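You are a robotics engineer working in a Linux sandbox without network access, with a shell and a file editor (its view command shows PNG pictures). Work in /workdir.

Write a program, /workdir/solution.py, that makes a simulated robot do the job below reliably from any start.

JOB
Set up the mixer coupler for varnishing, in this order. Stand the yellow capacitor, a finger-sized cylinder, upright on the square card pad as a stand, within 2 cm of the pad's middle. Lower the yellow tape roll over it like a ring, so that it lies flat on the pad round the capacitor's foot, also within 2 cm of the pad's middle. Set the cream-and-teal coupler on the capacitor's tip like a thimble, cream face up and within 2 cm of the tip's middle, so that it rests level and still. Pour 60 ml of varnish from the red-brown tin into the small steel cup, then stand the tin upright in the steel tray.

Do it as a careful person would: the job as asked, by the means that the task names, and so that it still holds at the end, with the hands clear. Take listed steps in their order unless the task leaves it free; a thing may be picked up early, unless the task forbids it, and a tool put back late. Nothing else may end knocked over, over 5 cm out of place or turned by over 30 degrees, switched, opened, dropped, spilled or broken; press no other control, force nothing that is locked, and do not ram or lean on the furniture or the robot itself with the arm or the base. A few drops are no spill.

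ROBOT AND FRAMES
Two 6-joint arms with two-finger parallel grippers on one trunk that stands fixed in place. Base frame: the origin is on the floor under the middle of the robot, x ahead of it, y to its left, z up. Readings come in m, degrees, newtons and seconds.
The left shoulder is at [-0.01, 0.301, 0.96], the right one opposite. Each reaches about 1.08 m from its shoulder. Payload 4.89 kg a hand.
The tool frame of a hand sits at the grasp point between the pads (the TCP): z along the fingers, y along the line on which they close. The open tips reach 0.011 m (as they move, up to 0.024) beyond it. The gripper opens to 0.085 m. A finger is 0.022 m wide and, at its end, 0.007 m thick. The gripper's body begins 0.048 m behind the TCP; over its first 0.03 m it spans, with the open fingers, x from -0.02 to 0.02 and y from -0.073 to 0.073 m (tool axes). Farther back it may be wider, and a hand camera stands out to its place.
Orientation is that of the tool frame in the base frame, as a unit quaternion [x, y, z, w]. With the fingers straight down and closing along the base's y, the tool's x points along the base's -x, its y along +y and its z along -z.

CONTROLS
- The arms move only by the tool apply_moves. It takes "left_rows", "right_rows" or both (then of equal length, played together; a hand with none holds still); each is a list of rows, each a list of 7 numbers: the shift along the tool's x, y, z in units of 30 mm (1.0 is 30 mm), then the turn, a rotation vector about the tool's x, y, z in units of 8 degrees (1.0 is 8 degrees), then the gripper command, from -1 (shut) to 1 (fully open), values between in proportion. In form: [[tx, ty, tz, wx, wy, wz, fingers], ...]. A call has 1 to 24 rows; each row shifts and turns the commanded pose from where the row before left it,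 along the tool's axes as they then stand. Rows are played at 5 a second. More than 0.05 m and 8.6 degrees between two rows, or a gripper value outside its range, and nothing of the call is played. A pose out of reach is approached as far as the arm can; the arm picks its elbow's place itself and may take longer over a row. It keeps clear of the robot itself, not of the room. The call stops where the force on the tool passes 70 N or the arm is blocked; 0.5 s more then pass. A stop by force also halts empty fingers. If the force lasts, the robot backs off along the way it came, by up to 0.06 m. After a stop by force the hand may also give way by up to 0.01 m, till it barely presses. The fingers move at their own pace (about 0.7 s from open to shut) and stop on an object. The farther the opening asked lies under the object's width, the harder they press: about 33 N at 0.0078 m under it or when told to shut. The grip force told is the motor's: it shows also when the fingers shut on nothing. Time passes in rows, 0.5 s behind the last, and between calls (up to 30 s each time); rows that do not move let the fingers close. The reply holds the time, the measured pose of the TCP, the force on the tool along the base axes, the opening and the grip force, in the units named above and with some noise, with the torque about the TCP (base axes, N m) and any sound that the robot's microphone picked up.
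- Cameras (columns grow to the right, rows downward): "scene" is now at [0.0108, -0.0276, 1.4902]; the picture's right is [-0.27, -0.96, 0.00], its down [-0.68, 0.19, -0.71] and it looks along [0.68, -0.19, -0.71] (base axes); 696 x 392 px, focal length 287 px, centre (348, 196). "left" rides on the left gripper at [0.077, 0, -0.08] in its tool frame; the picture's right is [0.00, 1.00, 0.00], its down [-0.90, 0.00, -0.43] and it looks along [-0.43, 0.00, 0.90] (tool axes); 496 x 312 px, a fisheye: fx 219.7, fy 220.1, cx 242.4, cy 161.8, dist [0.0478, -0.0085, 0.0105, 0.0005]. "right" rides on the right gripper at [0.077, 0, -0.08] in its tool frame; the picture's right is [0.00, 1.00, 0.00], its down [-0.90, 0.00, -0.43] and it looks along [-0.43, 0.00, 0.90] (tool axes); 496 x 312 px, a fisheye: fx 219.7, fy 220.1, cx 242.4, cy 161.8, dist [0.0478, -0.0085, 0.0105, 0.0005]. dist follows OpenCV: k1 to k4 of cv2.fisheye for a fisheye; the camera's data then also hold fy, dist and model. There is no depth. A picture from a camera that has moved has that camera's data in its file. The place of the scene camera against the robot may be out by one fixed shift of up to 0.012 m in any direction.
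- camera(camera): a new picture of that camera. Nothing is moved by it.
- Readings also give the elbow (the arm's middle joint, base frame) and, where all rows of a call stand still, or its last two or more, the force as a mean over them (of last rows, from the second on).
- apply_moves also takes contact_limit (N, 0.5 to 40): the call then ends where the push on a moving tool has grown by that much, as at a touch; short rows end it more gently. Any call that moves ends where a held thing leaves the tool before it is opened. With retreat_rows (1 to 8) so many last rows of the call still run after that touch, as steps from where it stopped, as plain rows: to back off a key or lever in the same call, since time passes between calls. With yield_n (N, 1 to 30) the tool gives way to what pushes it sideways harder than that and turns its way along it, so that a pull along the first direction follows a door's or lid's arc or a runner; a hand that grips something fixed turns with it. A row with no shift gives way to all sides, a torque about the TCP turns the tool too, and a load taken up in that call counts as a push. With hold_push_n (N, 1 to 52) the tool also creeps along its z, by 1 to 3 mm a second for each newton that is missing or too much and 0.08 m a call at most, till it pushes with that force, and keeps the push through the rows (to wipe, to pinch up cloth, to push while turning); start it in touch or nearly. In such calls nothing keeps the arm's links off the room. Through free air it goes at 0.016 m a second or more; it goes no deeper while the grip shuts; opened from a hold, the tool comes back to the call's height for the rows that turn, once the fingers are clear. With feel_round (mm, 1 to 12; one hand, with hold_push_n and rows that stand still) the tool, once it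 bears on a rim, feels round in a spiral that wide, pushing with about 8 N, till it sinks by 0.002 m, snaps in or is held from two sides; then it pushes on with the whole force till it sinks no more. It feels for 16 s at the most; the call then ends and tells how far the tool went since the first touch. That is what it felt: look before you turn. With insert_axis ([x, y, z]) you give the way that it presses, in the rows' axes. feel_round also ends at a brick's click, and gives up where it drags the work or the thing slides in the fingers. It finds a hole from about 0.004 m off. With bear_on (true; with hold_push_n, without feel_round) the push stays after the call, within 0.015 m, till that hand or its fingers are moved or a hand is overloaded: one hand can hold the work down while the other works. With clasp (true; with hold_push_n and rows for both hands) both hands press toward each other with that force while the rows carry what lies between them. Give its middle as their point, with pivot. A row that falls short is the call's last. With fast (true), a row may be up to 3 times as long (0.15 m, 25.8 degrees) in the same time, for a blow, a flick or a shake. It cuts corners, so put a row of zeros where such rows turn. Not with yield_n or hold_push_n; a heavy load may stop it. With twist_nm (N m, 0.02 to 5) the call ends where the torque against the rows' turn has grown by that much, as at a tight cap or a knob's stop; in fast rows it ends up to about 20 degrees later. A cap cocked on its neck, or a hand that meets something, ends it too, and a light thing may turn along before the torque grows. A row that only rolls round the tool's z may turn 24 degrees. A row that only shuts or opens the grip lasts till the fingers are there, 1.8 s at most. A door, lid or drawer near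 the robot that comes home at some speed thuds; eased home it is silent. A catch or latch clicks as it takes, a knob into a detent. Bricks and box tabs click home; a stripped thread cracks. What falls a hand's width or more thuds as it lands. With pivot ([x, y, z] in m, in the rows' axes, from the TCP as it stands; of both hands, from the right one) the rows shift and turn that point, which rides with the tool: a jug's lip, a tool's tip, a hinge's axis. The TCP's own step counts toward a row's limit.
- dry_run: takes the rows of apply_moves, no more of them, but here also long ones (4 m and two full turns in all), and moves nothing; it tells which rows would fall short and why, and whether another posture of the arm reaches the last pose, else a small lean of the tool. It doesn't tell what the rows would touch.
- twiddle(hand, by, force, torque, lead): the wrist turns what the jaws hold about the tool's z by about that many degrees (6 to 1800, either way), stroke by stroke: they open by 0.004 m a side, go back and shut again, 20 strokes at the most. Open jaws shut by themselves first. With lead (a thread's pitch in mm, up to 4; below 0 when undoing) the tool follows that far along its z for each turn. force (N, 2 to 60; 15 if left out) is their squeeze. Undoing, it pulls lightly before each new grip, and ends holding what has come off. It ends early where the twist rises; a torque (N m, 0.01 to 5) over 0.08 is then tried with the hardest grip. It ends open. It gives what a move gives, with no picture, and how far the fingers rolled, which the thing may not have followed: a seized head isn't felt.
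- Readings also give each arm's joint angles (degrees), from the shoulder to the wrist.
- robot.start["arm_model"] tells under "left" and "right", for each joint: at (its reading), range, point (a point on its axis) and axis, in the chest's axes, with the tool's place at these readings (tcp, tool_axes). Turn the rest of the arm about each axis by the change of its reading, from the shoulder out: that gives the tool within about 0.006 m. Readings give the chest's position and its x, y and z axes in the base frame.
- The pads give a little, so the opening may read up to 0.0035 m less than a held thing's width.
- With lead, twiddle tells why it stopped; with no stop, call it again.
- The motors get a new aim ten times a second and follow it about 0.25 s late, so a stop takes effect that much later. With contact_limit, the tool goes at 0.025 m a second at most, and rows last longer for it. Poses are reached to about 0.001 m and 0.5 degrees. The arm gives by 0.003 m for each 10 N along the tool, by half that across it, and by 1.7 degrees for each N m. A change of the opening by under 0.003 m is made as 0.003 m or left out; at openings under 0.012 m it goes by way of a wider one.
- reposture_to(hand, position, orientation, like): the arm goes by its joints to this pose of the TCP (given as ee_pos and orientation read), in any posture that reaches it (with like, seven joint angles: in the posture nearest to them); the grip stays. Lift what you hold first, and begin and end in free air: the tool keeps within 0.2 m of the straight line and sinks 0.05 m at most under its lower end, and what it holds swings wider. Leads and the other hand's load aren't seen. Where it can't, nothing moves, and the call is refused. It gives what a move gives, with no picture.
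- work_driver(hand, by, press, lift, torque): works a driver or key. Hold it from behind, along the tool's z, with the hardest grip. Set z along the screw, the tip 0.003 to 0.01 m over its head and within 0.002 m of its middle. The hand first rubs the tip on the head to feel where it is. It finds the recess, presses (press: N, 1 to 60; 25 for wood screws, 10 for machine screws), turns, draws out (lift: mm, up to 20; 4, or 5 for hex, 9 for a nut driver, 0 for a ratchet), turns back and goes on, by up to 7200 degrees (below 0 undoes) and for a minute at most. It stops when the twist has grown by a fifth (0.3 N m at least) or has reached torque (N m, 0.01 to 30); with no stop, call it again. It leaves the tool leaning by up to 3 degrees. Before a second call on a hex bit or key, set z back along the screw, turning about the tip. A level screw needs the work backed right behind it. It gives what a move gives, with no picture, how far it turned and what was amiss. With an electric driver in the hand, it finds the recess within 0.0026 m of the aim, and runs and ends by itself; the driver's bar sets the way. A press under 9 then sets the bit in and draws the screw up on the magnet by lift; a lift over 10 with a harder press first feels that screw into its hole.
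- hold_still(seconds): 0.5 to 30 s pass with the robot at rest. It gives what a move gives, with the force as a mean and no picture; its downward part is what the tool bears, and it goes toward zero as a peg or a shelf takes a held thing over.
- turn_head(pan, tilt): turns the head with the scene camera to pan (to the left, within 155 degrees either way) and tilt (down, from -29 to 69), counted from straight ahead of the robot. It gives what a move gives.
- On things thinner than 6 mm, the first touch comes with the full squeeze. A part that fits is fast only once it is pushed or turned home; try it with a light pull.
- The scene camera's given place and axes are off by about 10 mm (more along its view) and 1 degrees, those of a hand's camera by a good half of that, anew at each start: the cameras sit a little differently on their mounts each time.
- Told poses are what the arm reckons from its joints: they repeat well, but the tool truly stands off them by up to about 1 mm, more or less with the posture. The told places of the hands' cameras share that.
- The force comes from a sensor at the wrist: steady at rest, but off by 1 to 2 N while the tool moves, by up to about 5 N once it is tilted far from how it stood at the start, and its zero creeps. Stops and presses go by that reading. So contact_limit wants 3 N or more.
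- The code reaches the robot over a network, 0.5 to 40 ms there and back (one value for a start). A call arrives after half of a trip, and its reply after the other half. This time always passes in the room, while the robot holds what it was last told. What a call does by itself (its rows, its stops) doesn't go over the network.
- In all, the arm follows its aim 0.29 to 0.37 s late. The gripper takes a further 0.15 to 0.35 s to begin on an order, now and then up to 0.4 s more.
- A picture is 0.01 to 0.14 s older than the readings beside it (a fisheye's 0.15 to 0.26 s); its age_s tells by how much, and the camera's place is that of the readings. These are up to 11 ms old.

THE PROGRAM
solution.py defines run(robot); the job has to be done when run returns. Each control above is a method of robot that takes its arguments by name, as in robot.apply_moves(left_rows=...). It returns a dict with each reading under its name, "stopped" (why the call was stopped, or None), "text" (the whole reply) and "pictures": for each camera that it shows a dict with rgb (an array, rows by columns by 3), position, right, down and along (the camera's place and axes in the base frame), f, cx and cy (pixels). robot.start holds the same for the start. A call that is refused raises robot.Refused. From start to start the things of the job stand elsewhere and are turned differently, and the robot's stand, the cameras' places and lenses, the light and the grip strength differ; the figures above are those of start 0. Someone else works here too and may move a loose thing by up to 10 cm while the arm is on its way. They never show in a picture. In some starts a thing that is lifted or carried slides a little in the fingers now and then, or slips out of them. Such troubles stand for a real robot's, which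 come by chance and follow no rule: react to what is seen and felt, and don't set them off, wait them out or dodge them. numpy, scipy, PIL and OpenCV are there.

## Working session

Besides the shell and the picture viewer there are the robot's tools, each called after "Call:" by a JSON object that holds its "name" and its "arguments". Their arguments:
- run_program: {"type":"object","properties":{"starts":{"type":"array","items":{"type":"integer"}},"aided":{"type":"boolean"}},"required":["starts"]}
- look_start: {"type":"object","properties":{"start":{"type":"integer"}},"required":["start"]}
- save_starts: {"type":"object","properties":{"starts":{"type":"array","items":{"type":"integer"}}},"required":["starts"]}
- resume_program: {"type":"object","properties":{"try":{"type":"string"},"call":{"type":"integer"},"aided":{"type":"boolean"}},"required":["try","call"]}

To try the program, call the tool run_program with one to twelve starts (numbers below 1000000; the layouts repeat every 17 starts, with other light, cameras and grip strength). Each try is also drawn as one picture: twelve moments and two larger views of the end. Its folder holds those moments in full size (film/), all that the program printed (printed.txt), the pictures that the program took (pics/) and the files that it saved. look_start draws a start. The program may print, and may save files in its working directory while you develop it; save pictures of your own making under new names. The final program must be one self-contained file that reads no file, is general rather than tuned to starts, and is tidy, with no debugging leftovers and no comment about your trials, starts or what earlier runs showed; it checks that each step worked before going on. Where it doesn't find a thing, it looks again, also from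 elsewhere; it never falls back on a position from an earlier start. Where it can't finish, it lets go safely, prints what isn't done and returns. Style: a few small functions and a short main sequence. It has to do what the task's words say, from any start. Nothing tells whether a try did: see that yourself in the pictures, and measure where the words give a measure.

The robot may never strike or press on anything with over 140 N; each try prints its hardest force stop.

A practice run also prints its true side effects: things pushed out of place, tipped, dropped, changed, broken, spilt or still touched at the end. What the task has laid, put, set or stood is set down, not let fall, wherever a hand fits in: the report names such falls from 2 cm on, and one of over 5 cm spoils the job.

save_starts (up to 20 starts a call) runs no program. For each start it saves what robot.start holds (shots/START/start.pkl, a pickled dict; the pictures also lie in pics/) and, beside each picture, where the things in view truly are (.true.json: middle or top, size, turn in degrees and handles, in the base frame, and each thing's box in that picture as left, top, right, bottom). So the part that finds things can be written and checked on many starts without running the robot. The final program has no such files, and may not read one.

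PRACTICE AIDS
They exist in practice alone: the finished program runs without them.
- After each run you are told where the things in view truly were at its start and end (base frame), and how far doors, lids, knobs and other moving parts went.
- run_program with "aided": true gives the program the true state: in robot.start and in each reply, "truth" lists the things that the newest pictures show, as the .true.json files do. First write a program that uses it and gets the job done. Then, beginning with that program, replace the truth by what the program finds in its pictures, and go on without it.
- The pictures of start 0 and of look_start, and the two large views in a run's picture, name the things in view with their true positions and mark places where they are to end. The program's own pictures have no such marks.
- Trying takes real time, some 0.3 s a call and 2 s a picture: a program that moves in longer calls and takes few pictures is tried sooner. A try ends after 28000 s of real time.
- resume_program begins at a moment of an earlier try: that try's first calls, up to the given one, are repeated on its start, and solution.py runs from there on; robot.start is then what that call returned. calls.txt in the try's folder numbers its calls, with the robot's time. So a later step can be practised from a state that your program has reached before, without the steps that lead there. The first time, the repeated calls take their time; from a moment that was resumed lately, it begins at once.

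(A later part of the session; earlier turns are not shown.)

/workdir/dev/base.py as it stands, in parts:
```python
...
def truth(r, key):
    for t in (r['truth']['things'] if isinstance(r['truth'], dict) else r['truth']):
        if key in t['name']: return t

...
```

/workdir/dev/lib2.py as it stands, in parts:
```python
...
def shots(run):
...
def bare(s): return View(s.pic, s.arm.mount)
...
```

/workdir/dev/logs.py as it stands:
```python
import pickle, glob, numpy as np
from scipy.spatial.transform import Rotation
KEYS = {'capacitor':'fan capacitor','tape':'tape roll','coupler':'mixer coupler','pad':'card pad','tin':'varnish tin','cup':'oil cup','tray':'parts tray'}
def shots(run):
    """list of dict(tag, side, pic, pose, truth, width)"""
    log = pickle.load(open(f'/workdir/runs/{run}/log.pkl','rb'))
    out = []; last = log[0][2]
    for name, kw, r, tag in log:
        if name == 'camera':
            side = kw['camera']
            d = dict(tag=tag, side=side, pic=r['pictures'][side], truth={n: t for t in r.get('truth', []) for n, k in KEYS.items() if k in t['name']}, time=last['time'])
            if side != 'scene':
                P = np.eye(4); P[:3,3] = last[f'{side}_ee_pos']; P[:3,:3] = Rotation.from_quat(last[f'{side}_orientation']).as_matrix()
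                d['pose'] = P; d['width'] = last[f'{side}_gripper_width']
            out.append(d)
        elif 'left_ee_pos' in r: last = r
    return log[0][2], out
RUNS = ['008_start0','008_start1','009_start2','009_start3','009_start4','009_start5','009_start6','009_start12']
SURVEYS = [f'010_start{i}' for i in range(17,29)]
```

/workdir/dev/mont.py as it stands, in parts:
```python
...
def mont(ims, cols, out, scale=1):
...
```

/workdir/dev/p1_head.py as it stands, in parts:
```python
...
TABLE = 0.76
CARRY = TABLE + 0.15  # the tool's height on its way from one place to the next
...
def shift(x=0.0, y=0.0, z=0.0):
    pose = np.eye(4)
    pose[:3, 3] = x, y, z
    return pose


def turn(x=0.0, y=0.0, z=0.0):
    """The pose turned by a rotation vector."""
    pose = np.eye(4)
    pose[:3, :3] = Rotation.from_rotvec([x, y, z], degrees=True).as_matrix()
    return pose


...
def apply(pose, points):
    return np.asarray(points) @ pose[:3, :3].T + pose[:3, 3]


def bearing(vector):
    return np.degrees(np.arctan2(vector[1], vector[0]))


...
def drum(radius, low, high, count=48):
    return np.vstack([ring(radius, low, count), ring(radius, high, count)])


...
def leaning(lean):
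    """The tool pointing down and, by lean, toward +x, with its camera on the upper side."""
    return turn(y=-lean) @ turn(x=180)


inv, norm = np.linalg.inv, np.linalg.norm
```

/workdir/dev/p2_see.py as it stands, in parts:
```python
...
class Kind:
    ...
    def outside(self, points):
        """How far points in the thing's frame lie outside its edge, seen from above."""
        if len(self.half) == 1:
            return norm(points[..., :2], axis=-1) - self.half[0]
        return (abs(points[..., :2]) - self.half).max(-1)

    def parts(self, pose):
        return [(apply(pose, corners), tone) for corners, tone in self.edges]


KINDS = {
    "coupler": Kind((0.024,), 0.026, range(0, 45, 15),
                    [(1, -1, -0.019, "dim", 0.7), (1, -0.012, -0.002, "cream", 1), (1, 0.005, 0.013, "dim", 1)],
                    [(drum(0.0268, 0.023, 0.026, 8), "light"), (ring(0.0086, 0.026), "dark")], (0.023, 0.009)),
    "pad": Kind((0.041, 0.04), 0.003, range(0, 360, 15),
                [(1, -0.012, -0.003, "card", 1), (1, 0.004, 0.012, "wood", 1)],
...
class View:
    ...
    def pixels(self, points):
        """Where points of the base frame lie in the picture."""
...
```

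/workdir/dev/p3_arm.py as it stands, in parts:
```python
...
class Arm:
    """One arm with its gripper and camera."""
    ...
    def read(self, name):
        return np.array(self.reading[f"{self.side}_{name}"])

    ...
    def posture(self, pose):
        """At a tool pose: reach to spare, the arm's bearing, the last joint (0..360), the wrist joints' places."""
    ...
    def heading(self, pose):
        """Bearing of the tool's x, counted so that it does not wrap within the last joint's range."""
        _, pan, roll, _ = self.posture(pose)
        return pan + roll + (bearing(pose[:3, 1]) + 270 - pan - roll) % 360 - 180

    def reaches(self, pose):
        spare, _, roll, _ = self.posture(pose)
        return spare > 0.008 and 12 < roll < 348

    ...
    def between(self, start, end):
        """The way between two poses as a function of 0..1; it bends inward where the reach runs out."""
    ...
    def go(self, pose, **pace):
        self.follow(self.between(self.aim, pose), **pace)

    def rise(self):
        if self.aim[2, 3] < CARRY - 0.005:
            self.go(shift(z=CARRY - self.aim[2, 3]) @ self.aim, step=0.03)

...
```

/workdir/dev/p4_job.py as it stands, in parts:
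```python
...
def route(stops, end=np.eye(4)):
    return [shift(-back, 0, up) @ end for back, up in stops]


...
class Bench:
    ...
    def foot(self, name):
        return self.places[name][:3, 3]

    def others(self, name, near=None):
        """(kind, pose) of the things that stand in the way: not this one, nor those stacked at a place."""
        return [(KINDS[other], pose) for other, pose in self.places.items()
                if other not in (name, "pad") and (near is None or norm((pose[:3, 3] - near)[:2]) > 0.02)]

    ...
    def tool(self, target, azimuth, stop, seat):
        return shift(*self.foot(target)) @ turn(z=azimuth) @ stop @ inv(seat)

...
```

```bash
cd /workdir/dev; cat p4_job.py
```

```text
# ---------------------------------------------------------------- routes
# A route lists poses of a thing, counted from its target's foot in a frame whose x points the way the hand comes.

def route(stops, end=np.eye(4)):
    return [shift(-back, 0, up) @ end for back, up in stops]


def lip_over_cup(tilt, skew):
    """The tin at a tilt, its lip just over the cup and the rest clear of the rim; skew turns the hand round the tin."""
    cos, sin = np.cos(np.radians(tilt)), np.sin(np.radians(max(tilt, 1)))
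    height = KINDS["cup"].height + min((0.009 + 0.02 * cos) / sin, 0.014 + KINDS["tin"].height * cos)
    return shift(-0.012, 0, height) @ turn(y=tilt) @ shift(-0.042, 0, -KINDS["tin"].height) @ turn(z=skew)


def pour_route(skew):
    """The stops on the way to the cup, and the tilts that follow."""
    return (route([(0.15, 0.05), (0.07, 0.05), (0, 0.03), (0, 0)], lip_over_cup(0, skew)),
            [lip_over_cup(tilt, skew) for tilt in (25, 45, 60, 72)])


def pick_route(name):
    """Down round the thing; the tin's rim is wider than the jaws open, so they come at its wall from behind."""
    if name == "tin":
        return route([(0.08, 0.11), (0.032, 0.07), (0.032, 0), (0, 0)])
    return route([(0.04, 0.12), (0, 0.07), (0, 0.035), (0, 0)])


def seat_in_hand(name, lean):
    """The pose that a well gripped thing has in the tool frame."""
    height, depth = KINDS[name].hold
    return shift(z=depth) @ inv(leaning(lean)) @ shift(z=-height)


GOALS = {  # thing: what it goes on, and the route there
    "capacitor": ("pad", route([(0.09, 0.1), (0.04, 0.085), (0, 0.02), (0, 0)], shift(z=0.003))),
    "tape": ("capacitor", route([(0.09, 0.11), (0.04, 0.085), (0, 0.066), (0, 0)])),
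    "coupler": ("capacitor", route([(0.09, 0.06), (0.04, 0.035), (0, 0.018), (0, 0)], shift(z=0.052))),
    "tin": ("tray", route([(0.19, 0.105), (0.08, 0.105), (0, 0.105), (0, 0.05), (0, 0)], shift(z=0.003))),
}


# ---------------------------------------------------------------- the bench

class Bench:
    """Where the things are, and how a hand can get to them."""

    def __init__(self):
        self.places = {}
        self.blocked = []  # (target, azimuth) of the routes on which something was touched

    def foot(self, name):
        return self.places[name][:3, 3]

    def others(self, name, near=None):
        """(kind, pose) of the things that stand in the way: not this one, nor those stacked at a place."""
        return [(KINDS[other], pose) for other, pose in self.places.items()
                if other not in (name, "pad") and (near is None or norm((pose[:3, 3] - near)[:2]) > 0.02)]

    def lose(self, name):
        del self.places[name]
        raise Trouble(f"the {name} is not where it was")

    def sight(self, view, name):
        """Take a thing's place anew from a view. Returns how far it has moved: inf if it is gone, nan if hidden."""
        kind, old = KINDS[name], self.places[name]
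        corners = kind.parts(old)[0][0]
        if view.shows(view.outline(corners) @ corners) < 0.45:
            return np.nan
        pose, share = settle(view, name, [old])
        if share < 0.8:
            found, sureness = locate([view], name, old[:3, 3], (0.12, 0.12), self.others(name, old[:3, 3]))
            if sureness > share:
                pose, share = found, sureness
        if share < 0.45:
            return np.inf
        self.places[name] = pose
        return norm((pose - old)[:3, 3])

    def sits(self, name):
        """Whether the thing has been seen at its goal."""
        base, stops = GOALS[name]
        if name not in self.places or base not in self.places:
            return False
        off = self.foot(name) - self.foot(base) - stops[-1][:3, 3]
        return norm(off[:2]) < (0.03 if name == "tin" else 0.012) and abs(off[2]) < 0.001

    def tool(self, target, azimuth, stop, seat):
        return shift(*self.foot(target)) @ turn(z=azimuth) @ stop @ inv(seat)

    def cost(self, arm, poses, obstacles, load=()):
        """How awkward it is for an arm to take the poses: for closeness to things, to the clutter and to its limits."""
        if not all(arm.reaches(pose) for pose in poses):
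            return np.inf
        balls = np.vstack([arm.balls(pose, load) for pose in poses])
        gap = 1.0
        for kind, place in obstacles:
            middles = apply(inv(place), balls[:, :3])
            away = np.hypot(np.maximum(kind.outside(middles), 0), np.maximum(middles[:, 2] - kind.height, 0))
            gap = min(gap, (away - balls[:, 3]).min())
        spare = min(arm.posture(pose)[0] for pose in poses)
        depth = (balls[:, 0] + balls[:, 3])[balls[:, 2] - balls[:, 3] < TABLE + 0.17].max(initial=0)
        swing = abs(arm.heading(poses[0]) - arm.heading(arm.aim))
        return 300 * max(0, 0.025 - gap) + 30 * max(0, 0.05 - spare) + 20 * max(0, depth - 0.93) + swing / 360

    def plan(self, arm, name, target, stops, seat):
        """The best side from which to take a route: (cost, azimuth)."""
        kind, azimuths, load = KINDS[name], np.arange(0, 360, 10), []
        if name != target:
            load = [[*apply(seat, kind.height / 2 * UP), np.hypot(kind.half[0], kind.height / 2)]]
        elif name == "coupler":
            azimuths = bearing(self.places[name][:3, 0]) + np.arange(0, 360, 45)
        obstacles = self.others(name, self.foot(target))
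        return min((self.cost(arm, [self.tool(target, azimuth, stop, seat) for stop in stops], obstacles, load)
                    + 2 * sum(at == target and abs((azimuth - side + 180) % 360 - 180) < 30 for at, side in self.blocked),
                    azimuth) for azimuth in azimuths)

    def plan_pour(self, arm, seat):
        """The best way round to hold the tin for pouring: (cost, skew)."""
        return min((self.plan(arm, "tin", "cup", sum(pour_route(skew), []), seat)[0] + abs(skew) / 30, skew)
                   for skew in (0, -25, 25, -50, 50))


# ---------------------------------------------------------------- the job

class Job:
    def __init__(self, robot):
        self.arms = [Arm(robot, side, robot.start) for side in ("left", "right")]
        self.bench = Bench()
        self.lookouts = {}  # for each thing that has been set down, an arm and a pose that show it
        self.fills = []  # the millilitres gauged in the tin before any ran out
        self.keep, self.poured = None, False  # the millilitres that are to stay in the tin; whether the rest is out

    def park(self, arm):
        pose = shift(0.48, 0.55 * np.sign(arm.base[1]), 1.1) @ turn(z=180) @ leaning(0)
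        if norm((pose - arm.aim)[:3, 3]) > 0.02:
            arm.rise()
            arm.go(pose)

    def use(self, arm):
        self.park(self.arms[arm is self.arms[0]])
        arm.rise()

    def survey(self):
        """Sweep the bench with both hands' cameras till the place of every thing is known."""
        views = []
        for height, roll, least in ((1.08, 180, 0.5), (1.02, 150, 0.42), (1.12, 210, 0.38)):
            if len(self.bench.places) == len(KINDS):
                return
            self.put_back()
            for arm in self.arms:
                self.use(arm)
                for x, y in ((0.62, 0), (0.73, 0.15), (0.64, 0.3), (0.74, 0.45), (0.62, 0.6)):
                    pose = shift(x, y * np.sign(arm.base[1]), height) @ turn(z=roll) @ leaning(0)
                    if arm.reaches(pose):
                        arm.go(pose)
                        views.append(arm.masked(arm.look()))
            for name in [name for name in KINDS if name not in self.bench.places]:
                pose, sureness = locate(views, name, (0.78, 0, TABLE), (0.26, 0.75), self.bench.others(name))
                if sureness > least:
                    self.bench.places[name] = pose
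        if len(self.bench.places) < len(KINDS):
            raise Trouble("not found: " + ", ".join(KINDS.keys() - self.bench.places.keys()))

    def calibrate(self, arm, name):
        """Look at a thing from several sides to learn how the hand's camera really sits."""
        views, poses = [], []
        for least, roll, x, y, away in ((0, 180, 0, 0, 0.17), (0, 290, 0, 0, 0.17), (0, 290, 0, 0, 0.08),
                                        (0, 180, -0.05, 0.05, 0.08), (30, 180, 0, 0, 0.12), (0, 180, 0.03, -0.04, 0.08),
                                        (0, 70, 0, 0, 0.08), (0, 70, -0.04, 0, 0.14), (30, 70, 0, 0, 0.13)):
            top = self.bench.foot(name) + KINDS[name].height * UP
            for lean in range(least, 50, 15):
                pose = shift(*top) @ turn(z=bearing(top - arm.base)) @ leaning(lean) @ turn(z=-roll) @ shift(x, y, -away)
                pose[2, 3] = max(pose[2, 3], TABLE + 0.13)
                if arm.reaches(pose):
                    arm.go(pose)
                    view = arm.masked(arm.look())
                    moved = self.bench.sight(view, name)
                    if 0.03 < moved < np.inf:
                        raise Trouble(f"the {name} has been moved")
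                    if moved < np.inf:
                        views.append(view)
                        poses.append(self.bench.places[name])
                    break
        if len(views) < 5:
            self.bench.lose(name)
        mount, pose, share = true_mount(views, name, poses)
        if share < 0.6:
            raise Trouble(f"the views of the {name} disagree")
        arm.mount, arm.calibrated, self.bench.places[name] = mount, True, pose

    def seek(self, arm, name):
        """Look at a thing, if need be from other places too, before giving it up as lost. Returns how far it has moved."""
        for step in (None, (-0.02, 0.04, 0.03), (-0.02, -0.08, 0.02)):
            if step:
                arm.go(shift(*step) @ arm.aim, step=0.02)
            moved = self.bench.sight(arm.masked(arm.look()), name)
            if moved < np.inf:
                return moved
        self.bench.lose(name)

    def close_in(self, arm, name, target, stops, beyond=()):
        """Take a route, looking at its target at each stop; where that has moved, back out and start again."""
        for attempt in range(4):
            cost, azimuth = self.bench.plan(arm, name, target, [*stops, *beyond], arm.seat)
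            if cost == np.inf:
                self.put_back()
                raise Trouble(f"the {target} is out of the {arm.side} arm's reach")
            arm.rise()
            arm.go(self.bench.tool(target, azimuth, stops[0], arm.seat), step=0.03, twist=6)
            moved, passed = self.seek(arm, target), []
            while not moved > 0.01 and len(passed) < len(stops) - 1:
                passed.append(arm.aim)
                touched = arm.feel(self.bench.tool(target, azimuth, stops[len(passed)], arm.seat)) > 0.003
                moved = self.bench.sight(arm.masked(arm.look()), target)
                if touched:
                    self.bench.blocked.append((target, azimuth))
                moved = np.inf if touched else np.nan if moved == np.inf and attempt > 1 else moved
            if not moved > 0.01:
                return azimuth
            for pose in passed[::-1]:
                arm.go(pose, step=0.02)
        raise Trouble(f"the {arm.side} hand did not get to the {target}")

    def take(self, name):
        """Have a thing in the hand that is best placed for all that is still to be done with it."""
        for arm in self.arms:
            if arm.held == name:
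                return arm
        self.put_back()
        choices = []
        for arm in self.arms:
            for lean in (45,) if name == "tin" else (25, 40):
                seat = seat_in_hand(name, lean)
                cost = self.bench.plan(arm, name, *GOALS[name], seat)[0]
                if name == "tin" and not self.poured:
                    cost = min(cost, 20) + self.bench.plan_pour(arm, seat)[0]
                cost += self.bench.plan(arm, name, name, pick_route(name), seat)[0]
                choices.append((cost + lean / 30 + (not arm.calibrated), arm, lean))
        cost, arm, lean = min(choices, key=lambda choice: choice[0])
        if cost == np.inf:
            raise Trouble(f"neither arm can take the {name} where it is needed")
        self.use(arm)
        if not arm.calibrated:
            self.calibrate(arm, name)
        self.pick(arm, name, lean)
        return arm

    def pick(self, arm, name, lean):
        arm.seat = seat_in_hand(name, lean)
        self.close_in(arm, name, name, pick_route(name))
        width = arm.jaws(0)
        if abs(width - 2 * KINDS[name].half[0]) > 0.006:
            self.release(arm, name)
            raise Trouble(f"the jaws missed the {name}")
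        if name == "tin":
            self.find_flats(arm)
        arm.held, arm.source = name, arm.aim @ arm.seat
        arm.rise()

    def find_flats(self, arm):
        """The tin's wall has twelve flats and sits fast only on these: grip it where it is narrowest."""
        def width(angle):
            arm.jaws(OPEN)
            arm.go(tin @ turn(z=angle) @ inv(arm.seat), twist=4)
            return arm.jaws(0)

        tin, angles = arm.aim @ arm.seat, np.array([0, -10, 10])
        widths = np.array([arm.read("gripper_width"), *map(width, angles[1:])])
        width(np.angle(-widths @ np.exp(12j * np.radians(angles)), deg=True) / 12)

    def release(self, arm, name):
        """Open the jaws and leave the thing by the way that they came."""
        arm.jaws(OPEN)
        arm.held, thing = None, arm.aim @ arm.seat
        for stop in pick_route(name)[-2::-1]:
            arm.go(thing @ stop @ inv(arm.seat), step=0.015)

    def put_back(self):
        """Set a held thing down where it was taken from."""
        for arm in self.arms:
            if arm.held:
                arm.rise()
                goal = arm.source @ inv(arm.seat)
                arm.go(shift(z=CARRY - goal[2, 3]) @ goal, step=0.03, twist=6)
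                arm.feel(shift(z=-0.008) @ goal)
                self.release(arm, arm.held)

    def put(self, name):
        """Set a thing down on its goal by touch, and see that it stays there."""
        arm = self.take(name)
        base, stops = GOALS[name]
        azimuth = self.close_in(arm, name, base, stops[:-1], stops[-1:])
        if base in GOALS and not self.bench.sits(base):
            raise Trouble(f"the {base} has left its place")
        goal = self.bench.tool(base, azimuth, stops[-1], arm.seat)
        arm.feel(shift(z=arm.pose[2, 3] - goal[2, 3]) @ goal)
        if not 0 < arm.feel(shift(z=-0.008) @ goal, step=0.004) < 0.018:
            raise Trouble(f"the {name} did not come to rest at the right height")
        self.release(arm, name)
        self.bench.places[name] = shift(*self.bench.foot(base)) @ turn(z=azimuth) @ stops[-1]
        self.lookouts[name] = arm, arm.aim
        self.check(name)

    def check(self, name):
        """See, from where the hand left it, that a thing stands on its goal."""
        arm, lookout = self.lookouts[name]
        self.use(arm)
        arm.go(lookout)
        if name != "tin":
            self.seek(arm, name)
        elif not arm.look().share("yellow", apply(self.bench.places[name], ring(0.02, 0.03))) > 0.5:
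            self.bench.lose(name)
        if name != "coupler":
            self.bench.sight(arm.masked(arm.look()), GOALS[name][0])
        if not self.bench.sits(name):
            raise Trouble(f"the {name} is off its place")

    def pour(self):
        """Tilt the tin over the cup bit by bit, gauging what is left in it, till the dose is out."""
        def tilt_to(goal):
            tilt = tilt_of(arm.aim @ arm.seat)
            for angle in np.linspace(tilt, goal, int(abs(goal - tilt) / 8) + 2)[1:]:
                arm.go(cup @ lip_over_cup(angle, skew) @ inv(arm.seat), step=0.01, twist=1.5 if goal > tilt else 4)

        arm = self.take("tin")
        skew = self.bench.plan_pour(arm, arm.seat)[1]
        azimuth = self.close_in(arm, "tin", "cup", *pour_route(skew))
        cup, tilt = shift(*self.bench.foot("cup")) @ turn(z=azimuth), 28
        try:
            while not self.poured:
                if tilt > 80:
                    raise Trouble("the tin gives no more")
                tilt_to(tilt)
                arm.wait(2)
                left, room = self.measure(arm, cup)
                if self.keep is None:
                    self.fills.append(left)
                    self.keep = np.median(self.fills[-3:]) - DOSE if room - left < 20 else None
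                wanted = left + 8 if self.keep is None else max(left - 15, self.keep)
                tilt = tilt_of(arm.aim @ arm.seat) + np.clip((max(left, room - 4) - wanted) / 5.5, 0.3, 3)
                self.poured = self.keep is not None and left < self.keep + 1.5
        finally:
            tilt_to(0)

    def measure(self, arm, cup):
        """The millilitres in the tilted tin and those that it could hold, while the cup still stands under it."""
        for _ in range(3):
            moved = self.bench.sight(arm.masked(arm.look()), "cup")
            if norm(self.bench.foot("cup") - cup[:3, 3]) > 0.01:
                break
            if arm.level is not None and moved < np.inf:
                tin = arm.pose @ arm.seat
                return volume(tin, arm.level), volume(tin, brim(tin))
        raise Trouble("the varnish or the cup is not seen as expected")

    def recover(self):
        """After a trouble: note a thing that has slipped out, and get the hands up."""
        for arm in self.arms:
            arm.wait(1)
            if arm.held and arm.empty:
                del self.bench.places[arm.held]
                arm.held = None
                arm.jaws(OPEN)
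            arm.rise()

    def open_steps(self):
        stack = [name for name in ("capacitor", "tape", "coupler") if not self.bench.sits(name)]
        return stack + ["varnish"] * (not self.poured) + ["tin"] * (not self.bench.sits("tin"))

    def finish(self):
        self.put_back()
        for arm in self.arms:
            self.park(arm)


def persevere(job, work, tries):
    """Do some work; after a trouble, take it up again."""
    for attempt in range(tries):
        try:
            if attempt:
                job.recover()
            return work()
        except (Trouble, job.arms[0].robot.Refused) as trouble:
            print("Trouble:", trouble)


def run(robot):
    def work():
        job.survey()
        for step in job.open_steps():
            job.pour() if step == "varnish" else job.put(step)
        job.check("coupler")

    job = Job(robot)
    persevere(job, work, 10)
    persevere(job, job.finish, 3)
    print("Not done: " + ", ".join(job.open_steps()) if job.open_steps() else "Done.")
```

```bash
cd /workdir/dev; cat rec.py; echo ------; cat tipx.py; echo ------; cat lib2.py; echo ------; cat t_slip.py; echo -----; cat t_locate.py; ls /workdir /workdir/runs | head -80
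```

```text
# ---- development wrapper: records every call and reply, and compares with the truth where it is given
import pickle as _pickle, traceback as _tb, sys as _sys, contextlib as _ctx
_job_run = run
_KEYS = {'capacitor':'fan capacitor','tape':'tape roll','coupler':'mixer coupler','pad':'card pad','tin':'varnish tin','cup':'oil cup','tray':'parts tray'}
_S = dict(truth={}, time=0, job=None)
def _tag():
    f, names = _sys._getframe(2), []
    while f:
        if isinstance(f.f_locals.get('self'), Job):
            _S['job'] = f.f_locals['self']
            names.append(f.f_code.co_name + ''.join(':'+f.f_locals[k] for k in ('target','name') if isinstance(f.f_locals.get(k), str))[:22])
        f = f.f_back
    return '<'.join(names[:2])
class _Rec:
    def __init__(s, robot):
        s.robot, s.start, s.Refused, s.log = robot, robot.start, robot.Refused, [('start', {}, robot.start, '')]
    def __getattr__(s, name):
        def call(**kw):
            r = getattr(s.robot, name)(**kw); tag = _tag(); _S['tag'] = tag
            if _S['job']:
                r['dev'] = dict(places={k: v.copy() for k, v in _S['job'].bench.places.items()}, arms={a.side: (a.mount, a.held, a.seat) for a in _S['job'].arms})
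            s.log.append((name, kw, r, tag)); _S['time'] = r.get('time', _S['time']); _S['n'] = len(s.log)-1
            for t in r.get('truth', []):
                for n, k in _KEYS.items():
                    if k in t['name']:
                        o = _S['truth'].get(n); _S['truth'][n] = t
                        if o and norm(np.subtract(o['centre'], t['centre'])) > .004 and n not in [a.held for a in _S['job'].arms] and 'check' not in tag:
                            _p('** MOVED', n, np.round(np.subtract(t['centre'], o['centre'])*1000), 'tilt', t['tilt'])
            if r.get('stopped') and 'contact_limit' not in kw or 'left the tool' in str(r.get('stopped')): _p('** STOP', r['stopped'])
            return r
        return call
def _p(*a): print(f"{_S.get('n',0):3d} {_S['time']:5.0f}", *a)
def _err(name, pose):
    t = _S['truth'].get(name)
    if not t: return ''
    return 'err %s tilt %d' % (np.round((apply(pose, KINDS[name].height/2*UP) - t['centre'])*1000).astype(int).tolist(), t['tilt'])
def _wrap(owner, name, show):
    f = owner[name] if isinstance(owner, dict) else getattr(owner, name)
    def g(*a, **k):
        r = f(*a, **k); show(r, *a); return r
    owner.__setitem__(name, g) if isinstance(owner, dict) else setattr(owner, name, g)
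def _refined(r, view, name, starts, *rest):
    who = _sys._getframe(2).f_code.co_name
    if who == 'settle' and _sys._getframe(3).f_code.co_name == 'sight': _S['share'] = r[1]
    if who == 'look': _S['hand'] = f'hand {r[1]:.2f} {_err(name, r[0])}'
_wrap(globals(), 'refine', _refined)
_wrap(globals(), 'locate', lambda r, views, name, *a: (len(views) > 1 or r[1] > _S['share']) and _p('locate', name, len(views), round(r[1],2), _err(name, r[0])))
_wrap(globals(), 'true_mount', lambda r, views, name, *a: _p('mount', len(views), np.round(r[0][:3,3]*1000,1), np.round(rotvec(r[0]),1), round(r[2],2), _err(name, r[1])))
_wrap(globals(), 'gauge', lambda r, view, tin: _p('gauge %.1f room %.1f share %.2f tilt %.1f keep %.1f' % (volume(*r[:2]), volume(r[0], brim(r[0])), r[2], tilt_of(r[0]), _S['job'].keep or 0)))
_wrap(Bench, 'sight', lambda r, b, view, name: _p('sight', _S['tag'][:30], name, 'moved %.1f share %.2f' % (r*1000, _S.pop('share', 0)), _err(name, b.places[name]), _S.pop('hand', '')))
_wrap(Bench, 'plan', lambda r, b, arm, name, target, *a: _sys._getframe(2).f_code.co_name == 'close_in' and _p('plan', arm.side, name, target, np.round(r, 1)))
_wrap(Arm, 'feel', lambda r, *a: r and _p('touch, left %.1f' % (r*1000)))
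_wrap(Arm, 'jaws', lambda r, arm, w: w == 0 and _p('width %.1f' % (r*1000)))
def run(robot):
    rec = _Rec(robot)
    try:
        with open('out.txt', 'w') as f, _ctx.redirect_stdout(f):
            _job_run(rec)
    except Exception:
        _tb.print_exc(file=_sys.stdout)
    finally:
        _pickle.dump(rec.log, open('log.pkl', 'wb'))
        print(''.join(l for l in open('out.txt') if l[:1] in 'TDN' or '**' in l), end='')
------


def _job_run(robot):
    job = Job(robot); job.survey()
    for name in ('capacitor', 'coupler', 'tape'):
        arm = job.take(name)
        place = arm.source
        tipped = shift(*place[:3, 3]) @ turn(z=bearing(place[:3, 0])) @ shift(z=KINDS[name].half[0] + 0.002) @ turn(y=55) @ shift(z=-KINDS[name].height/2)
        tipped[2, 3] += 0.012
        arm.go(shift(z=0.05) @ tipped @ inv(arm.seat)); arm.feel(shift(z=-0.02) @ tipped @ inv(arm.seat))
        arm.jaws(OPEN); arm.held = None; arm.rise(); arm.wait(1)
        t = _S['truth'][name]; print('D', name, t)
        for roll, lean, away in ((180, 0, .12), (90, 30, .07), (270, 30, .07), (0, 35, .07), (180, 0, .05)):
            top = np.array(t['centre'])
            pose = shift(*top) @ turn(z=bearing(top - arm.base) + roll) @ leaning(lean) @ shift(-.02, 0, -away)
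            if arm.reaches(pose): arm.go(pose); arm.look()
        arm.rise()
------
import sys, pickle, os, time, glob
src = ''.join(open('/workdir/dev/'+f).read() for f in ('p1_head.py','p2_see.py','p3_arm.py','p4_job.py'))
src = src.replace("    return scaled * slack, float(np.mean(trust", "    fit.last = marks, misses(scaled), trust\n    return scaled * slack, float(np.mean(trust")
exec(src, globals())
from logs import KEYS
from mont import mont
def tpose(name, t): return shift(*t['centre']) @ shift(z=-KINDS[name].height/2) @ turn(z=t['yaw']+{'coupler':22.5,'pad':29.5}.get(name,0))
class Shot: pass
def shots(run):
    log = pickle.load(open(f'/workdir/runs/{run}/log.pkl','rb')); out = {}; last = log[0][2]; truth = {}
    for i,(name, kw, r, tag) in enumerate(log):
        truth = {**truth, **{n: t for t in r.get('truth', []) for n, k in KEYS.items() if k in t['name']}}
        if name == 'camera':
            s = Shot(); s.i, s.tag, s.side, s.truth, s.run = i, tag, kw['camera'], truth, run; s.pic = r['pictures'][s.side]; s.places = r['dev']['places']
            s.arm = Arm.__new__(Arm); s.arm.side, s.arm.reading = s.side, last; s.arm.mount, s.arm.held, s.arm.seat = r['dev']['arms'][s.side]
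            out[i] = s
        elif 'left_ee_pos' in r: last = r
    return out
def bare(s): return View(s.pic, s.arm.mount)
def view(s): return s.arm.masked(bare(s))
def draw(v, K=1, half=None, centre=None):
    marks, miss, trust = fit.last
    im = cv2.resize(v.picture['rgb'], None, fx=K, fy=K, interpolation=cv2.INTER_CUBIC)
    k = 0; allp = []
    for vv, part, P, N, F, C in marks:
        for n, f in zip(N, F):
            if vv is v:
                q = f + n*miss[k]/max(n@n,1e-6); allp.append(q)
                cv2.circle(im, tuple(np.int32((q+.5)*K)), 1, (0,0,255), -1)
                cv2.circle(im, tuple(np.int32((f+.5)*K)), 1, (0,255,0) if trust[k]>.5 and abs(miss[k])<1 else (255,0,0), -1)
            k += 1
    if half is None: return im
    c = np.int32((np.mean(allp,0) if centre is None else np.array(centre))*K)
    im = cv2.copyMakeBorder(im, half*K, half*K, half*K, half*K, cv2.BORDER_CONSTANT)
    c = np.clip(c, 0, [496*K, 312*K])
    return im[c[1]:c[1]+2*half*K, c[0]:c[0]+2*half*K].copy()
------
import pickle, glob, sys, numpy as np
for run,key in [a.split(':') for a in sys.argv[1:]]:
    log=pickle.load(open(f'/workdir/runs/{run}/log.pkl','rb'))
    for i,e in enumerate(log):
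        if 'left the tool' in str(e[2].get('stopped')):
            print(run); last=None
            for j in range(i-3,min(i+30,len(log))):
                r=log[j][2]; t=[t for t in r.get('truth',[]) if key in t['name']]; t=t and (t[0]['centre'],t[0]['tilt'],t[0]['yaw'])
                snd=[l for l in r.get('text','').split('\n') if 'sound' in l or 'hear' in l or 'thud' in l]
                if j<i+3 or t and t!=last: print('  ',j,log[j][0],len(log[j][1].get('right_rows',[])),r.get('time'),r.get('right_ee_pos'),r.get('right_gripper_width'),r.get('right_grip_force'),t,snd)
                last=t or last
-----
from lib import *
import time, sys
from multiprocessing import Pool
def one(run):
    st,S = shots(run)
    S = [s for s in S if s['tag'].startswith('survey')][:10]
    V = [view(s) for s in S]
    T = {}
    for s in S: T.update(s['truth'])
    line = run[4:].ljust(8); t0=time.time(); taken=[]
    for n in KINDS:
        p, sc = locate(V, n, (.78,0,TABLE), (.26,.75), taken)
        t = tpose(n,T[n]); dy = (rotvec(inv(t)@p)[2]+45)%90-45
        q, sc2 = locate(V, n, (.78,0,TABLE), (.26,.75), taken+[(Kind(tuple(h+.01 for h in KINDS[n].half),0,0,0,0),t)])
        taken.append((KINDS[n], p))
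        line += f" | {n[:3]} {1000*norm((p-t)[:2,3]):3.0f} {sc:.2f}/{sc2:.2f}" + (f' {dy:3.0f}' if n in ('pad','tray') else '')
    return line + f' {time.time()-t0:.0f}s'
cv2.setNumThreads(1)
with Pool(2) as p:
    for l in p.imap(one, RUNS[5:]+SURVEYS[2:10]+['013_start10','013_start9']): print(l, flush=True)
/workdir:
__pycache__
dev
pics
runs
shots
show.py
solution.py
start0

/workdir/runs:
002_start0
003_start0
004_start14
005_start14
006_start14
007_start0
007_start1
008_start0
008_start1
009_start12
009_start2
009_start3
009_start4
009_start5
009_start6
010_start17
010_start18
010_start19
010_start20
010_start21
010_start22
010_start23
010_start24
010_start25
010_start26
010_start27
010_start28
011_start0
011_start1
012_start1
012_start2
012_start3
012_start4
012_start5
012_start6
013_start0
013_start10
013_start14
013_start3
013_start6
013_start9
014_start10
014_start11
014_start12
014_start13
014_start14
014_start15
014_start16
014_start3
014_start4
014_start7
014_start8
014_start9
015_start10
016_start29
016_start30
016_start31
016_start32
016_start33
016_start34
016_start35
016_start36
016_start37
016_start38
016_start39
016_start40
017_start34
018_start14
```

```bash
cd /workdir/dev; python t_slip.py 016_start29:tape 016_start32:coupler 016_start34:capacitor; cat t_v.py; cat mont.py; grep -l "left the tool" ../runs/*/out.txt; for r in 016_start32 016_start34; do tail -20 ../runs/$r/out.txt; done; ls ../runs/016_start32; nproc
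```

```text
016_start29
   97 apply_moves 8 151.3 [0.9441, -0.5435, 0.7862] 0.0851 0.1 ([0.948, -0.537, 0.769], 0, 105.0) []
   98 camera 0 None None None None ([0.948, -0.537, 0.769], 0, 105.0) []
   99 apply_moves 1 153.5 [0.944, -0.5435, 0.7864] 0.0528 36.9 ([0.949, -0.538, 0.769], 0, 105.0) []
   100 apply_moves 7 155.6 [0.9439, -0.5426, 0.9108] 0.0384 1.9 ([0.941, -0.544, 0.77], 2, 129.0) ['heard: thud']
   101 hold_still 0 157.1 [0.9439, -0.5426, 0.9108] 0.0 29.4 ([0.941, -0.545, 0.769], 0, 128.0) []
   102 hold_still 0 158.6 [0.9439, -0.5426, 0.9108] 0.0 29.8 ([0.941, -0.545, 0.769], 0, 128.0) []
016_start32
   97 apply_moves 7 156.2 [0.6922, -0.2375, 0.7914] 0.0852 0.1 ([0.694, -0.233, 0.773], 0, -91.0) []
   98 camera 0 None None None None ([0.694, -0.233, 0.773], 0, -91.0) []
   99 apply_moves 1 158.4 [0.6921, -0.2375, 0.7916] 0.048 37.9 ([0.695, -0.234, 0.773], 0, -91.0) []
   100 apply_moves 7 160.2 [0.6924, -0.2374, 0.9067] 0.0307 1.8 ([0.8, -0.222, 0.774], 179, -87.0) []
   101 hold_still 0 161.7 [0.6924, -0.2373, 0.9068] 0.0 30.5 ([0.8, -0.222, 0.773], 180, -88.0) []
   102 hold_still 0 163.2 [0.6924, -0.2373, 0.9068] 0.0 30.8 ([0.8, -0.222, 0.773], 180, -88.0) []
016_start34
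   48 camera 0 None None None None ([0.61, -0.41, 0.786], 0, 39.0) []
   49 apply_moves 1 79.6 [0.6087, -0.4144, 0.8035] 0.0268 27.9 ([0.61, -0.41, 0.786], 0, 39.0) []
   50 apply_moves 6 81.4 [0.6086, -0.4148, 0.9104] 0.0268 28.3 ([0.61, -0.41, 0.892], 0, 41.0) []
   51 apply_moves 8 83.0 [0.708, -0.4326, 0.9074] 0.0 22.5 ([0.382, -0.427, 0.149], 83, 81.0) ['heard: thud']
   52 hold_still 0 84.5 [0.708, -0.4327, 0.9074] 0.0 23.0 ([1.112, -0.432, 0.014], 90, 90.0) ['heard: thud, thud, thud, thud']
   53 hold_still 0 86.0 [0.708, -0.4327, 0.9074] 0.0 22.1 ([1.112, -0.432, 0.014], 90, 90.0) []
import pickle, numpy as np
for run in ('016_start40','016_start31'):
    log=pickle.load(open(f'/workdir/runs/{run}/log.pkl','rb')); T={}
    for e in log:
        for t in e[2].get('truth',[]): T.setdefault((t['name'],round(t['centre'][1],1)),t)
    L=[t for t in T.values() if t['centre'][2]>.755 and t['centre'][0]<1.06 and 'size' in t]
    print(run, '; '.join(f"{t['name'][-16:]} {t['centre'][0]:.2f},{t['centre'][1]:.2f} h{(t['foot_top_z'][1]-.76)*1000:.0f} s{max(t['size'][:2])*1000:.0f}" for t in sorted(L,key=lambda t:t['centre'][0]) if not any(k in t['name'] for k in ('capacitor','tape roll','coupler','card pad','varnish','oil cup','parts tray'))))
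import sys, numpy as np
from PIL import Image
def mont(ims, cols, out, scale=1):
    ims=[np.array(i) for i in ims]
    h=max(i.shape[0] for i in ims); w=max(i.shape[1] for i in ims)
    rows=(len(ims)+cols-1)//cols
    M=np.zeros((rows*h,cols*w,3),np.uint8)
    for k,i in enumerate(ims):
        if i.ndim==2: i=np.dstack([i]*3)
        M[k//cols*h:k//cols*h+i.shape[0],k%cols*w:k%cols*w+i.shape[1]]=i[...,:3]
    im=Image.fromarray(M)
    if scale!=1: im=im.resize((int(im.width*scale),int(im.height*scale)),Image.LANCZOS)
    im.save(out)
../runs/016_start29/out.txt
../runs/016_start32/out.txt
../runs/016_start34/out.txt
419   650 locate coupler 20 0.34 err [216, 121, 0] tilt 180
441   683 locate coupler 30 0.29 err [211, 132, 0] tilt 180
Trouble: not found: coupler
465   721 locate coupler 10 0.29 err [211, 132, 0] tilt 180
487   753 locate coupler 20 0.23 err [223, 115, 0] tilt 180
509   787 locate coupler 30 0.23 err [207, 134, 0] tilt 180
Trouble: not found: coupler
533   824 locate coupler 10 0.29 err [211, 132, 0] tilt 180
555   857 locate coupler 20 0.32 err [223, 116, 0] tilt 180
577   890 locate coupler 30 0.25 err [207, 134, 0] tilt 180
Trouble: not found: coupler
601   927 locate coupler 10 0.29 err [211, 132, 0] tilt 180
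623   960 locate coupler 20 0.23 err [223, 115, 0] tilt 180
645   993 locate coupler 30 0.27 err [207, 133, 0] tilt 180
Trouble: not found: coupler
669  1032 locate coupler 10 0.3 err [210, 132, 0] tilt 180
691  1065 locate coupler 20 0.34 err [223, 116, 0] tilt 180
713  1098 locate coupler 30 0.29 err [207, 134, 0] tilt 180
Trouble: not found: coupler
Not done: coupler, varnish, tin
370   562 locate capacitor 20 0.26 err [-167, 293, 772] tilt 90
392   596 locate capacitor 30 0.26 err [-168, 245, 772] tilt 90
Trouble: not found: capacitor
416   634 locate capacitor 10 0.25 err [-171, 249, 772] tilt 90
438   666 locate capacitor 20 0.27 err [-171, 249, 772] tilt 90
460   699 locate capacitor 30 0.28 err [-171, 249, 772] tilt 90
Trouble: not found: capacitor
484   736 locate capacitor 10 0.22 err [-169, 249, 772] tilt 90
506   769 locate capacitor 20 0.25 err [-168, 294, 772] tilt 90
528   802 locate capacitor 30 0.26 err [-169, 249, 772] tilt 90
Trouble: not found: capacitor
552   839 locate capacitor 10 0.19 err [-173, 250, 772] tilt 90
574   870 locate capacitor 20 0.26 err [-167, 293, 772] tilt 90
596   903 locate capacitor 30 0.27 err [-169, 245, 772] tilt 90
Trouble: not found: capacitor
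620   940 locate capacitor 10 0.23 err [-170, 249, 772] tilt 90
642   971 locate capacitor 20 0.25 err [-167, 293, 772] tilt 90
664  1004 locate capacitor 30 0.27 err [-169, 246, 772] tilt 90
Trouble: not found: capacitor
Not done: capacitor, tape, coupler, varnish, tin
calls.txt
film
film.png
log.pkl
out.txt
pics
printed.txt
solution.py
2
```

View /workdir/start0/pics/000_scene.png

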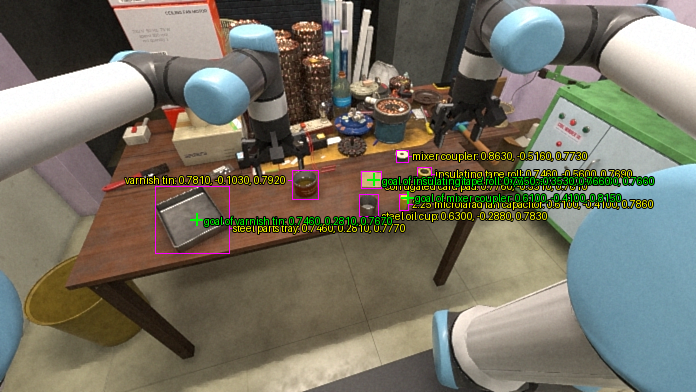

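```bash
cd /workdir/dev; mkdir -p bak1; cp p?_*.py bak1/; cat slipx.py; python - <<'E'
import re
s=open('p4_job.py').read()
old=s[s.index('    def cost(self, arm, poses, obstacles, load=()):'):s.index('    def plan_pour')]
new='''    def crowding(self, arm, poses, obstacles, load):
        """How near hand and load come, at the poses, to things and to the clutter at the back of the bench."""
        balls, gap = np.vstack([arm.balls(pose, load) for pose in poses]), 1.0
        for kind, place in obstacles:
            middles = apply(inv(place), balls[:, :3])
            away = np.hypot(np.maximum(kind.outside(middles), 0), np.maximum(middles[:, 2] - kind.height, 0))
            gap = min(gap, (away - balls[:, 3]).min())
        depth = (balls[:, 0] + balls[:, 3])[balls[:, 2] - balls[:, 3] < TABLE + 0.17].max(initial=0)
        return 300 * max(0, 0.025 - gap) + 20 * max(0, depth - 0.93)

    def plan(self, arm, name, target, stops, seat):
        """The side from which a route is least awkward to take: (cost, azimuth)."""
        def cost(azimuth):
            poses = [self.tool(target, azimuth, stop, seat) for stop in stops]
            if not all(arm.reaches(pose) for pose in poses):
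                return np.inf
            spare = min(arm.posture(pose)[0] for pose in poses)
            swing = abs(arm.heading(poses[0]) - arm.heading(arm.aim))
            touches = sum(at == target and abs((azimuth - side + 180) % 360 - 180) < 30 for at, side in self.blocked)
            return self.crowding(arm, poses, obstacles, load) + 30 * max(0, 0.05 - spare) + swing / 360 + 2 * touches

        obstacles, azimuths = self.others(name, self.foot(target)), np.arange(0, 360, 10)
        load = [] if name == target else KINDS[name].balls(seat)
        if target == "coupler":
            azimuths = bearing(self.places[name][:3, 0]) + np.arange(0, 360, 45)
        return min((cost(azimuth), azimuth) for azimuth in azimuths)

'''
s=s.replace(old,new)
s=s.replace('''    def close_in(self, arm, name, target, stops, beyond=()):''','''    def travel(self, arm, goal):
        """Cross the bench. A held thing stays as low as the things on its way allow, so that it cannot fall far."""
        def ends(height):
            return [shift(z=max(0, TABLE + height - (pose @ arm.seat)[2, 3])) @ pose for pose in (arm.aim, goal)]

        def cost(height):
            poses = map(arm.between(*ends(height)), np.linspace(0, 1, 25))
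            load = KINDS[arm.held].balls(arm.seat)
            return self.bench.crowding(arm, poses, self.bench.others(arm.held), load) + 30 * height

        if arm.held:
            for pose in ends(min(np.arange(0.03, 0.12, 0.01), key=cost)):
                arm.go(pose, step=0.02, twist=6)
        else:
            arm.rise()
        arm.go(goal, step=0.03, twist=6)

    def close_in(self, arm, name, target, stops, beyond=()):''')
s=s.replace('''            arm.rise()
            arm.go(self.bench.tool(target, azimuth, stops[0], arm.seat), step=0.03, twist=6)
''','''            self.travel(arm, self.bench.tool(target, azimuth, stops[0], arm.seat))
''')
s=s.replace('''        arm.held, arm.source = name, arm.aim @ arm.seat
        arm.rise()
''','''        arm.held, arm.source = name, arm.aim @ arm.seat
''')
s=s.replace('''                arm.rise()
                goal = arm.source @ inv(arm.seat)
                arm.go(shift(z=CARRY - goal[2, 3]) @ goal, step=0.03, twist=6)
''','''                goal = arm.source @ inv(arm.seat)
                self.travel(arm, shift(z=0.03) @ goal)
''')
s=s.replace('''    "capacitor": ("pad", route([(0.09, 0.1), (0.04, 0.085), (0, 0.02), (0, 0)], shift(z=0.003))),
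    "tape": ("capacitor", route([(0.09, 0.11), (0.04, 0.085), (0, 0.066), (0, 0)])),
    "coupler": ("capacitor", route([(0.09, 0.06), (0.04, 0.035), (0, 0.018), (0, 0)], shift(z=0.052))),
''','''    "capacitor": ("pad", route([(0.1, 0.03), (0.05, 0.03), (0, 0.02), (0, 0)], shift(z=0.003))),
    "tape": ("capacitor", route([(0.1, 0.04), (0.06, 0.068), (0, 0.066), (0, 0)])),
    "coupler": ("capacitor", route([(0.1, -0.01), (0.06, 0.02), (0, 0.018), (0, 0)], shift(z=0.052))),
''')
open('p4_job.py','w').write(s)
s=open('p2_see.py').read()
s=s.replace('''        return [(apply(pose, corners), tone) for corners, tone in self.edges]
''','''        return [(apply(pose, corners), tone) for corners, tone in self.edges]

    def balls(self, pose):
        """Balls (x, y, z, radius) that cover a round thing."""
        middles = apply(pose, drum(self.half[0] - 0.009, 0.009, self.height - 0.009, 8))
        return np.column_stack([middles, np.full(len(middles), 0.012)])
''')
open('p2_see.py','w').write(s)
E
python - <<'E'
import sys; sys.path.insert(0,'/workdir/dev')
from lib2 import *
S=shots('018_start14'); L=[s for s in S.values() if s.tag=='']
print([(s.i,s.truth['capacitor']['tilt'],s.truth['coupler']['tilt']) for s in L]); print(L[0].truth['capacitor'])
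S2=shots('016_start32'); M=[s for s in S2.values() if s.i>102]
print(M[0].truth['coupler'])
ims=[]
def crop(s,n,h=60,K=2):
    v=bare(s); c=np.int32(v.pixels(np.array(s.truth[n]['centre']))); im=cv2.copyMakeBorder(s.pic['rgb'],h,h,h,h,0)
    if not(0<c[0]<496 and 0<c[1]<312): return None
    return cv2.resize(im[c[1]:c[1]+2*h,c[0]:c[0]+2*h],None,fx=K,fy=K,interpolation=cv2.INTER_CUBIC)
ims=[crop(s,'capacitor') for s in L]+[x for x in [crop(s,'coupler',30,4) for s in M[:45]] if x is not None][:10]
mont([i for i in ims if i is not None],5,'/workdir/pics/tip.png')
E
```

```text
def _job_run(robot):
    start = _pickle.load(open('/workdir/runs/016_start34/log.pkl', 'rb'))[0][2]
    robot.start = {**start, **robot.hold_still(seconds=0.5)}
    job = Job(robot); _S['job'] = job; arm = job.arms[1]
    def show(k):
        t = [t for t in arm.reading['truth'] if 'capacitor' in t['name']]
        print('D', k, arm.reading['time'], arm.read('ee_pos'), arm.read('gripper_width'), arm.read('grip_force'), t and (t[0]['centre'], t[0]['tilt']))
    arm.jaws(0); show('shut'); arm.jaws(arm.read('gripper_width') - 0.004); show('eased')
    try:
        arm.go(shift(z=0.03) @ arm.aim, step=0.02); show('up')
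        for k in range(4): arm.go(shift(0.04, 0.015) @ arm.aim, step=0.02); show('on')
    except Trouble as t: print('T', t)
    show('end'); arm.wait(2); show('rest')
[(57, 90, 0), (59, 90, 0), (62, 90, 0), (66, 90, 0), (69, 90, 0), (87, 90, 0), (89, 90, 0), (92, 90, 0), (96, 90, 0), (99, 90, 0)]
{'name': '2.25 microfarad fan capacitor', 'centre': [0.726, -0.263, 0.774], 'size': [0.027, 0.027, 0.052], 'yaw': -10.0, 'tilt': 90, 'foot_top_z': [0.755, 0.792]}
{'name': 'mixer coupler', 'centre': [0.8, -0.222, 0.773], 'size': [0.052, 0.052, 0.026], 'yaw': -88.0, 'tilt': 180, 'foot_top_z': [0.76, 0.786]}
```

View /workdir/pics/tip.png

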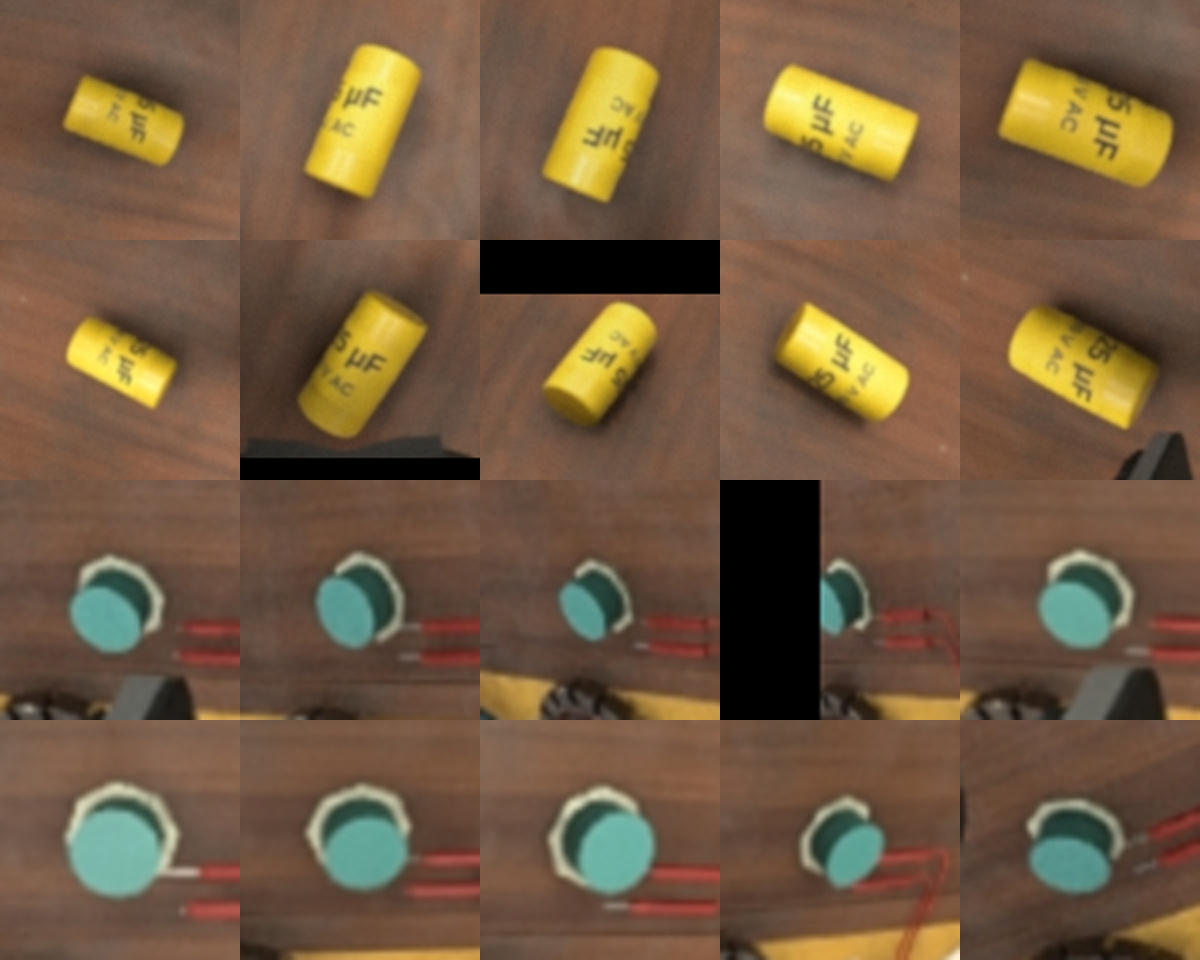

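```bash
cd /workdir/dev; cat > t_reach.py <<'E'
from lib2 import *
class R: pass
P=[]
for run in sorted(glob.glob('/workdir/runs/01[46]_start*'))[:24]:
    log=pickle.load(open(run+'/log.pkl','rb')); r=R(); r.start=log[0][2]; T={}
    for e in log[:30]:
        for t in e[2].get('truth',[]):
            for n,k in KEYS.items():
                if k in t['name']: T.setdefault(n,t['centre'])
    P+=[T[n] for n in ('capacitor','coupler','pad','tape') if n in T]
arms=[Arm(r,s,r.start) for s in ('left','right')]
a=arms[1]; print(a.span,a.wrist,a.length,a.offset,a.base)
D=np.array([norm((p-a.base)[:2]) for p in np.array(P)]); print(np.percentile(D,[0,10,25,50,75,90,100]).round(2))
def ok(p,az,lean,h): return a.reaches(shift(p[0],p[1],TABLE+h)@turn(z=az)@leaning(lean))
for d in (.6,.7,.75,.8,.85,.9,.95):
    p=a.base+[d,0,0]
    print(d, ' | '.join(f'{lean}: '+''.join('#' if ok(p,az,lean,.03) and ok(p,az,lean,.1) else '.' for az in range(-180,180,30)) for lean in (-25,-10,25,40,55)))
E
python t_reach.py
```

```text
0.8169679879628123 0.1000455213418851 0.24198388999999995 0.13400189999999998 [ 0.06   -0.4201  0.96  ]
[0.51 0.58 0.66 0.71 0.77 0.83 0.94]
0.6 -25: ######.##### | -10: ######.##### | 25: ############ | 40: ############ | 55: ######.#####
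0.7 -25: ######.##### | -10: ######.##### | 25: ######.##### | 40: ######.##### | 55: ..####.####.
0.75 -25: ######.##### | -10: ######.##### | 25: ######.##### | 40: .#####.####. | 55: ..####.####.
0.8 -25: ######.##### | -10: ######.##### | 25: .#####.##### | 40: ..####.####. | 55: ...###.###..
0.85 -25: ####.....### | -10: ######.##### | 25: ...###.###.. | 40: ...###.###.. | 55: ...###.###..
0.9 -25: ####.....### | -10: ####.....### | 25: ...###.###.. | 40: ...###.##... | 55: ....##.##...
0.95 -25: ###.......## | -10: #........... | 25: ....##.##... | 40: ....##.##... | 55: ....##.##...
```

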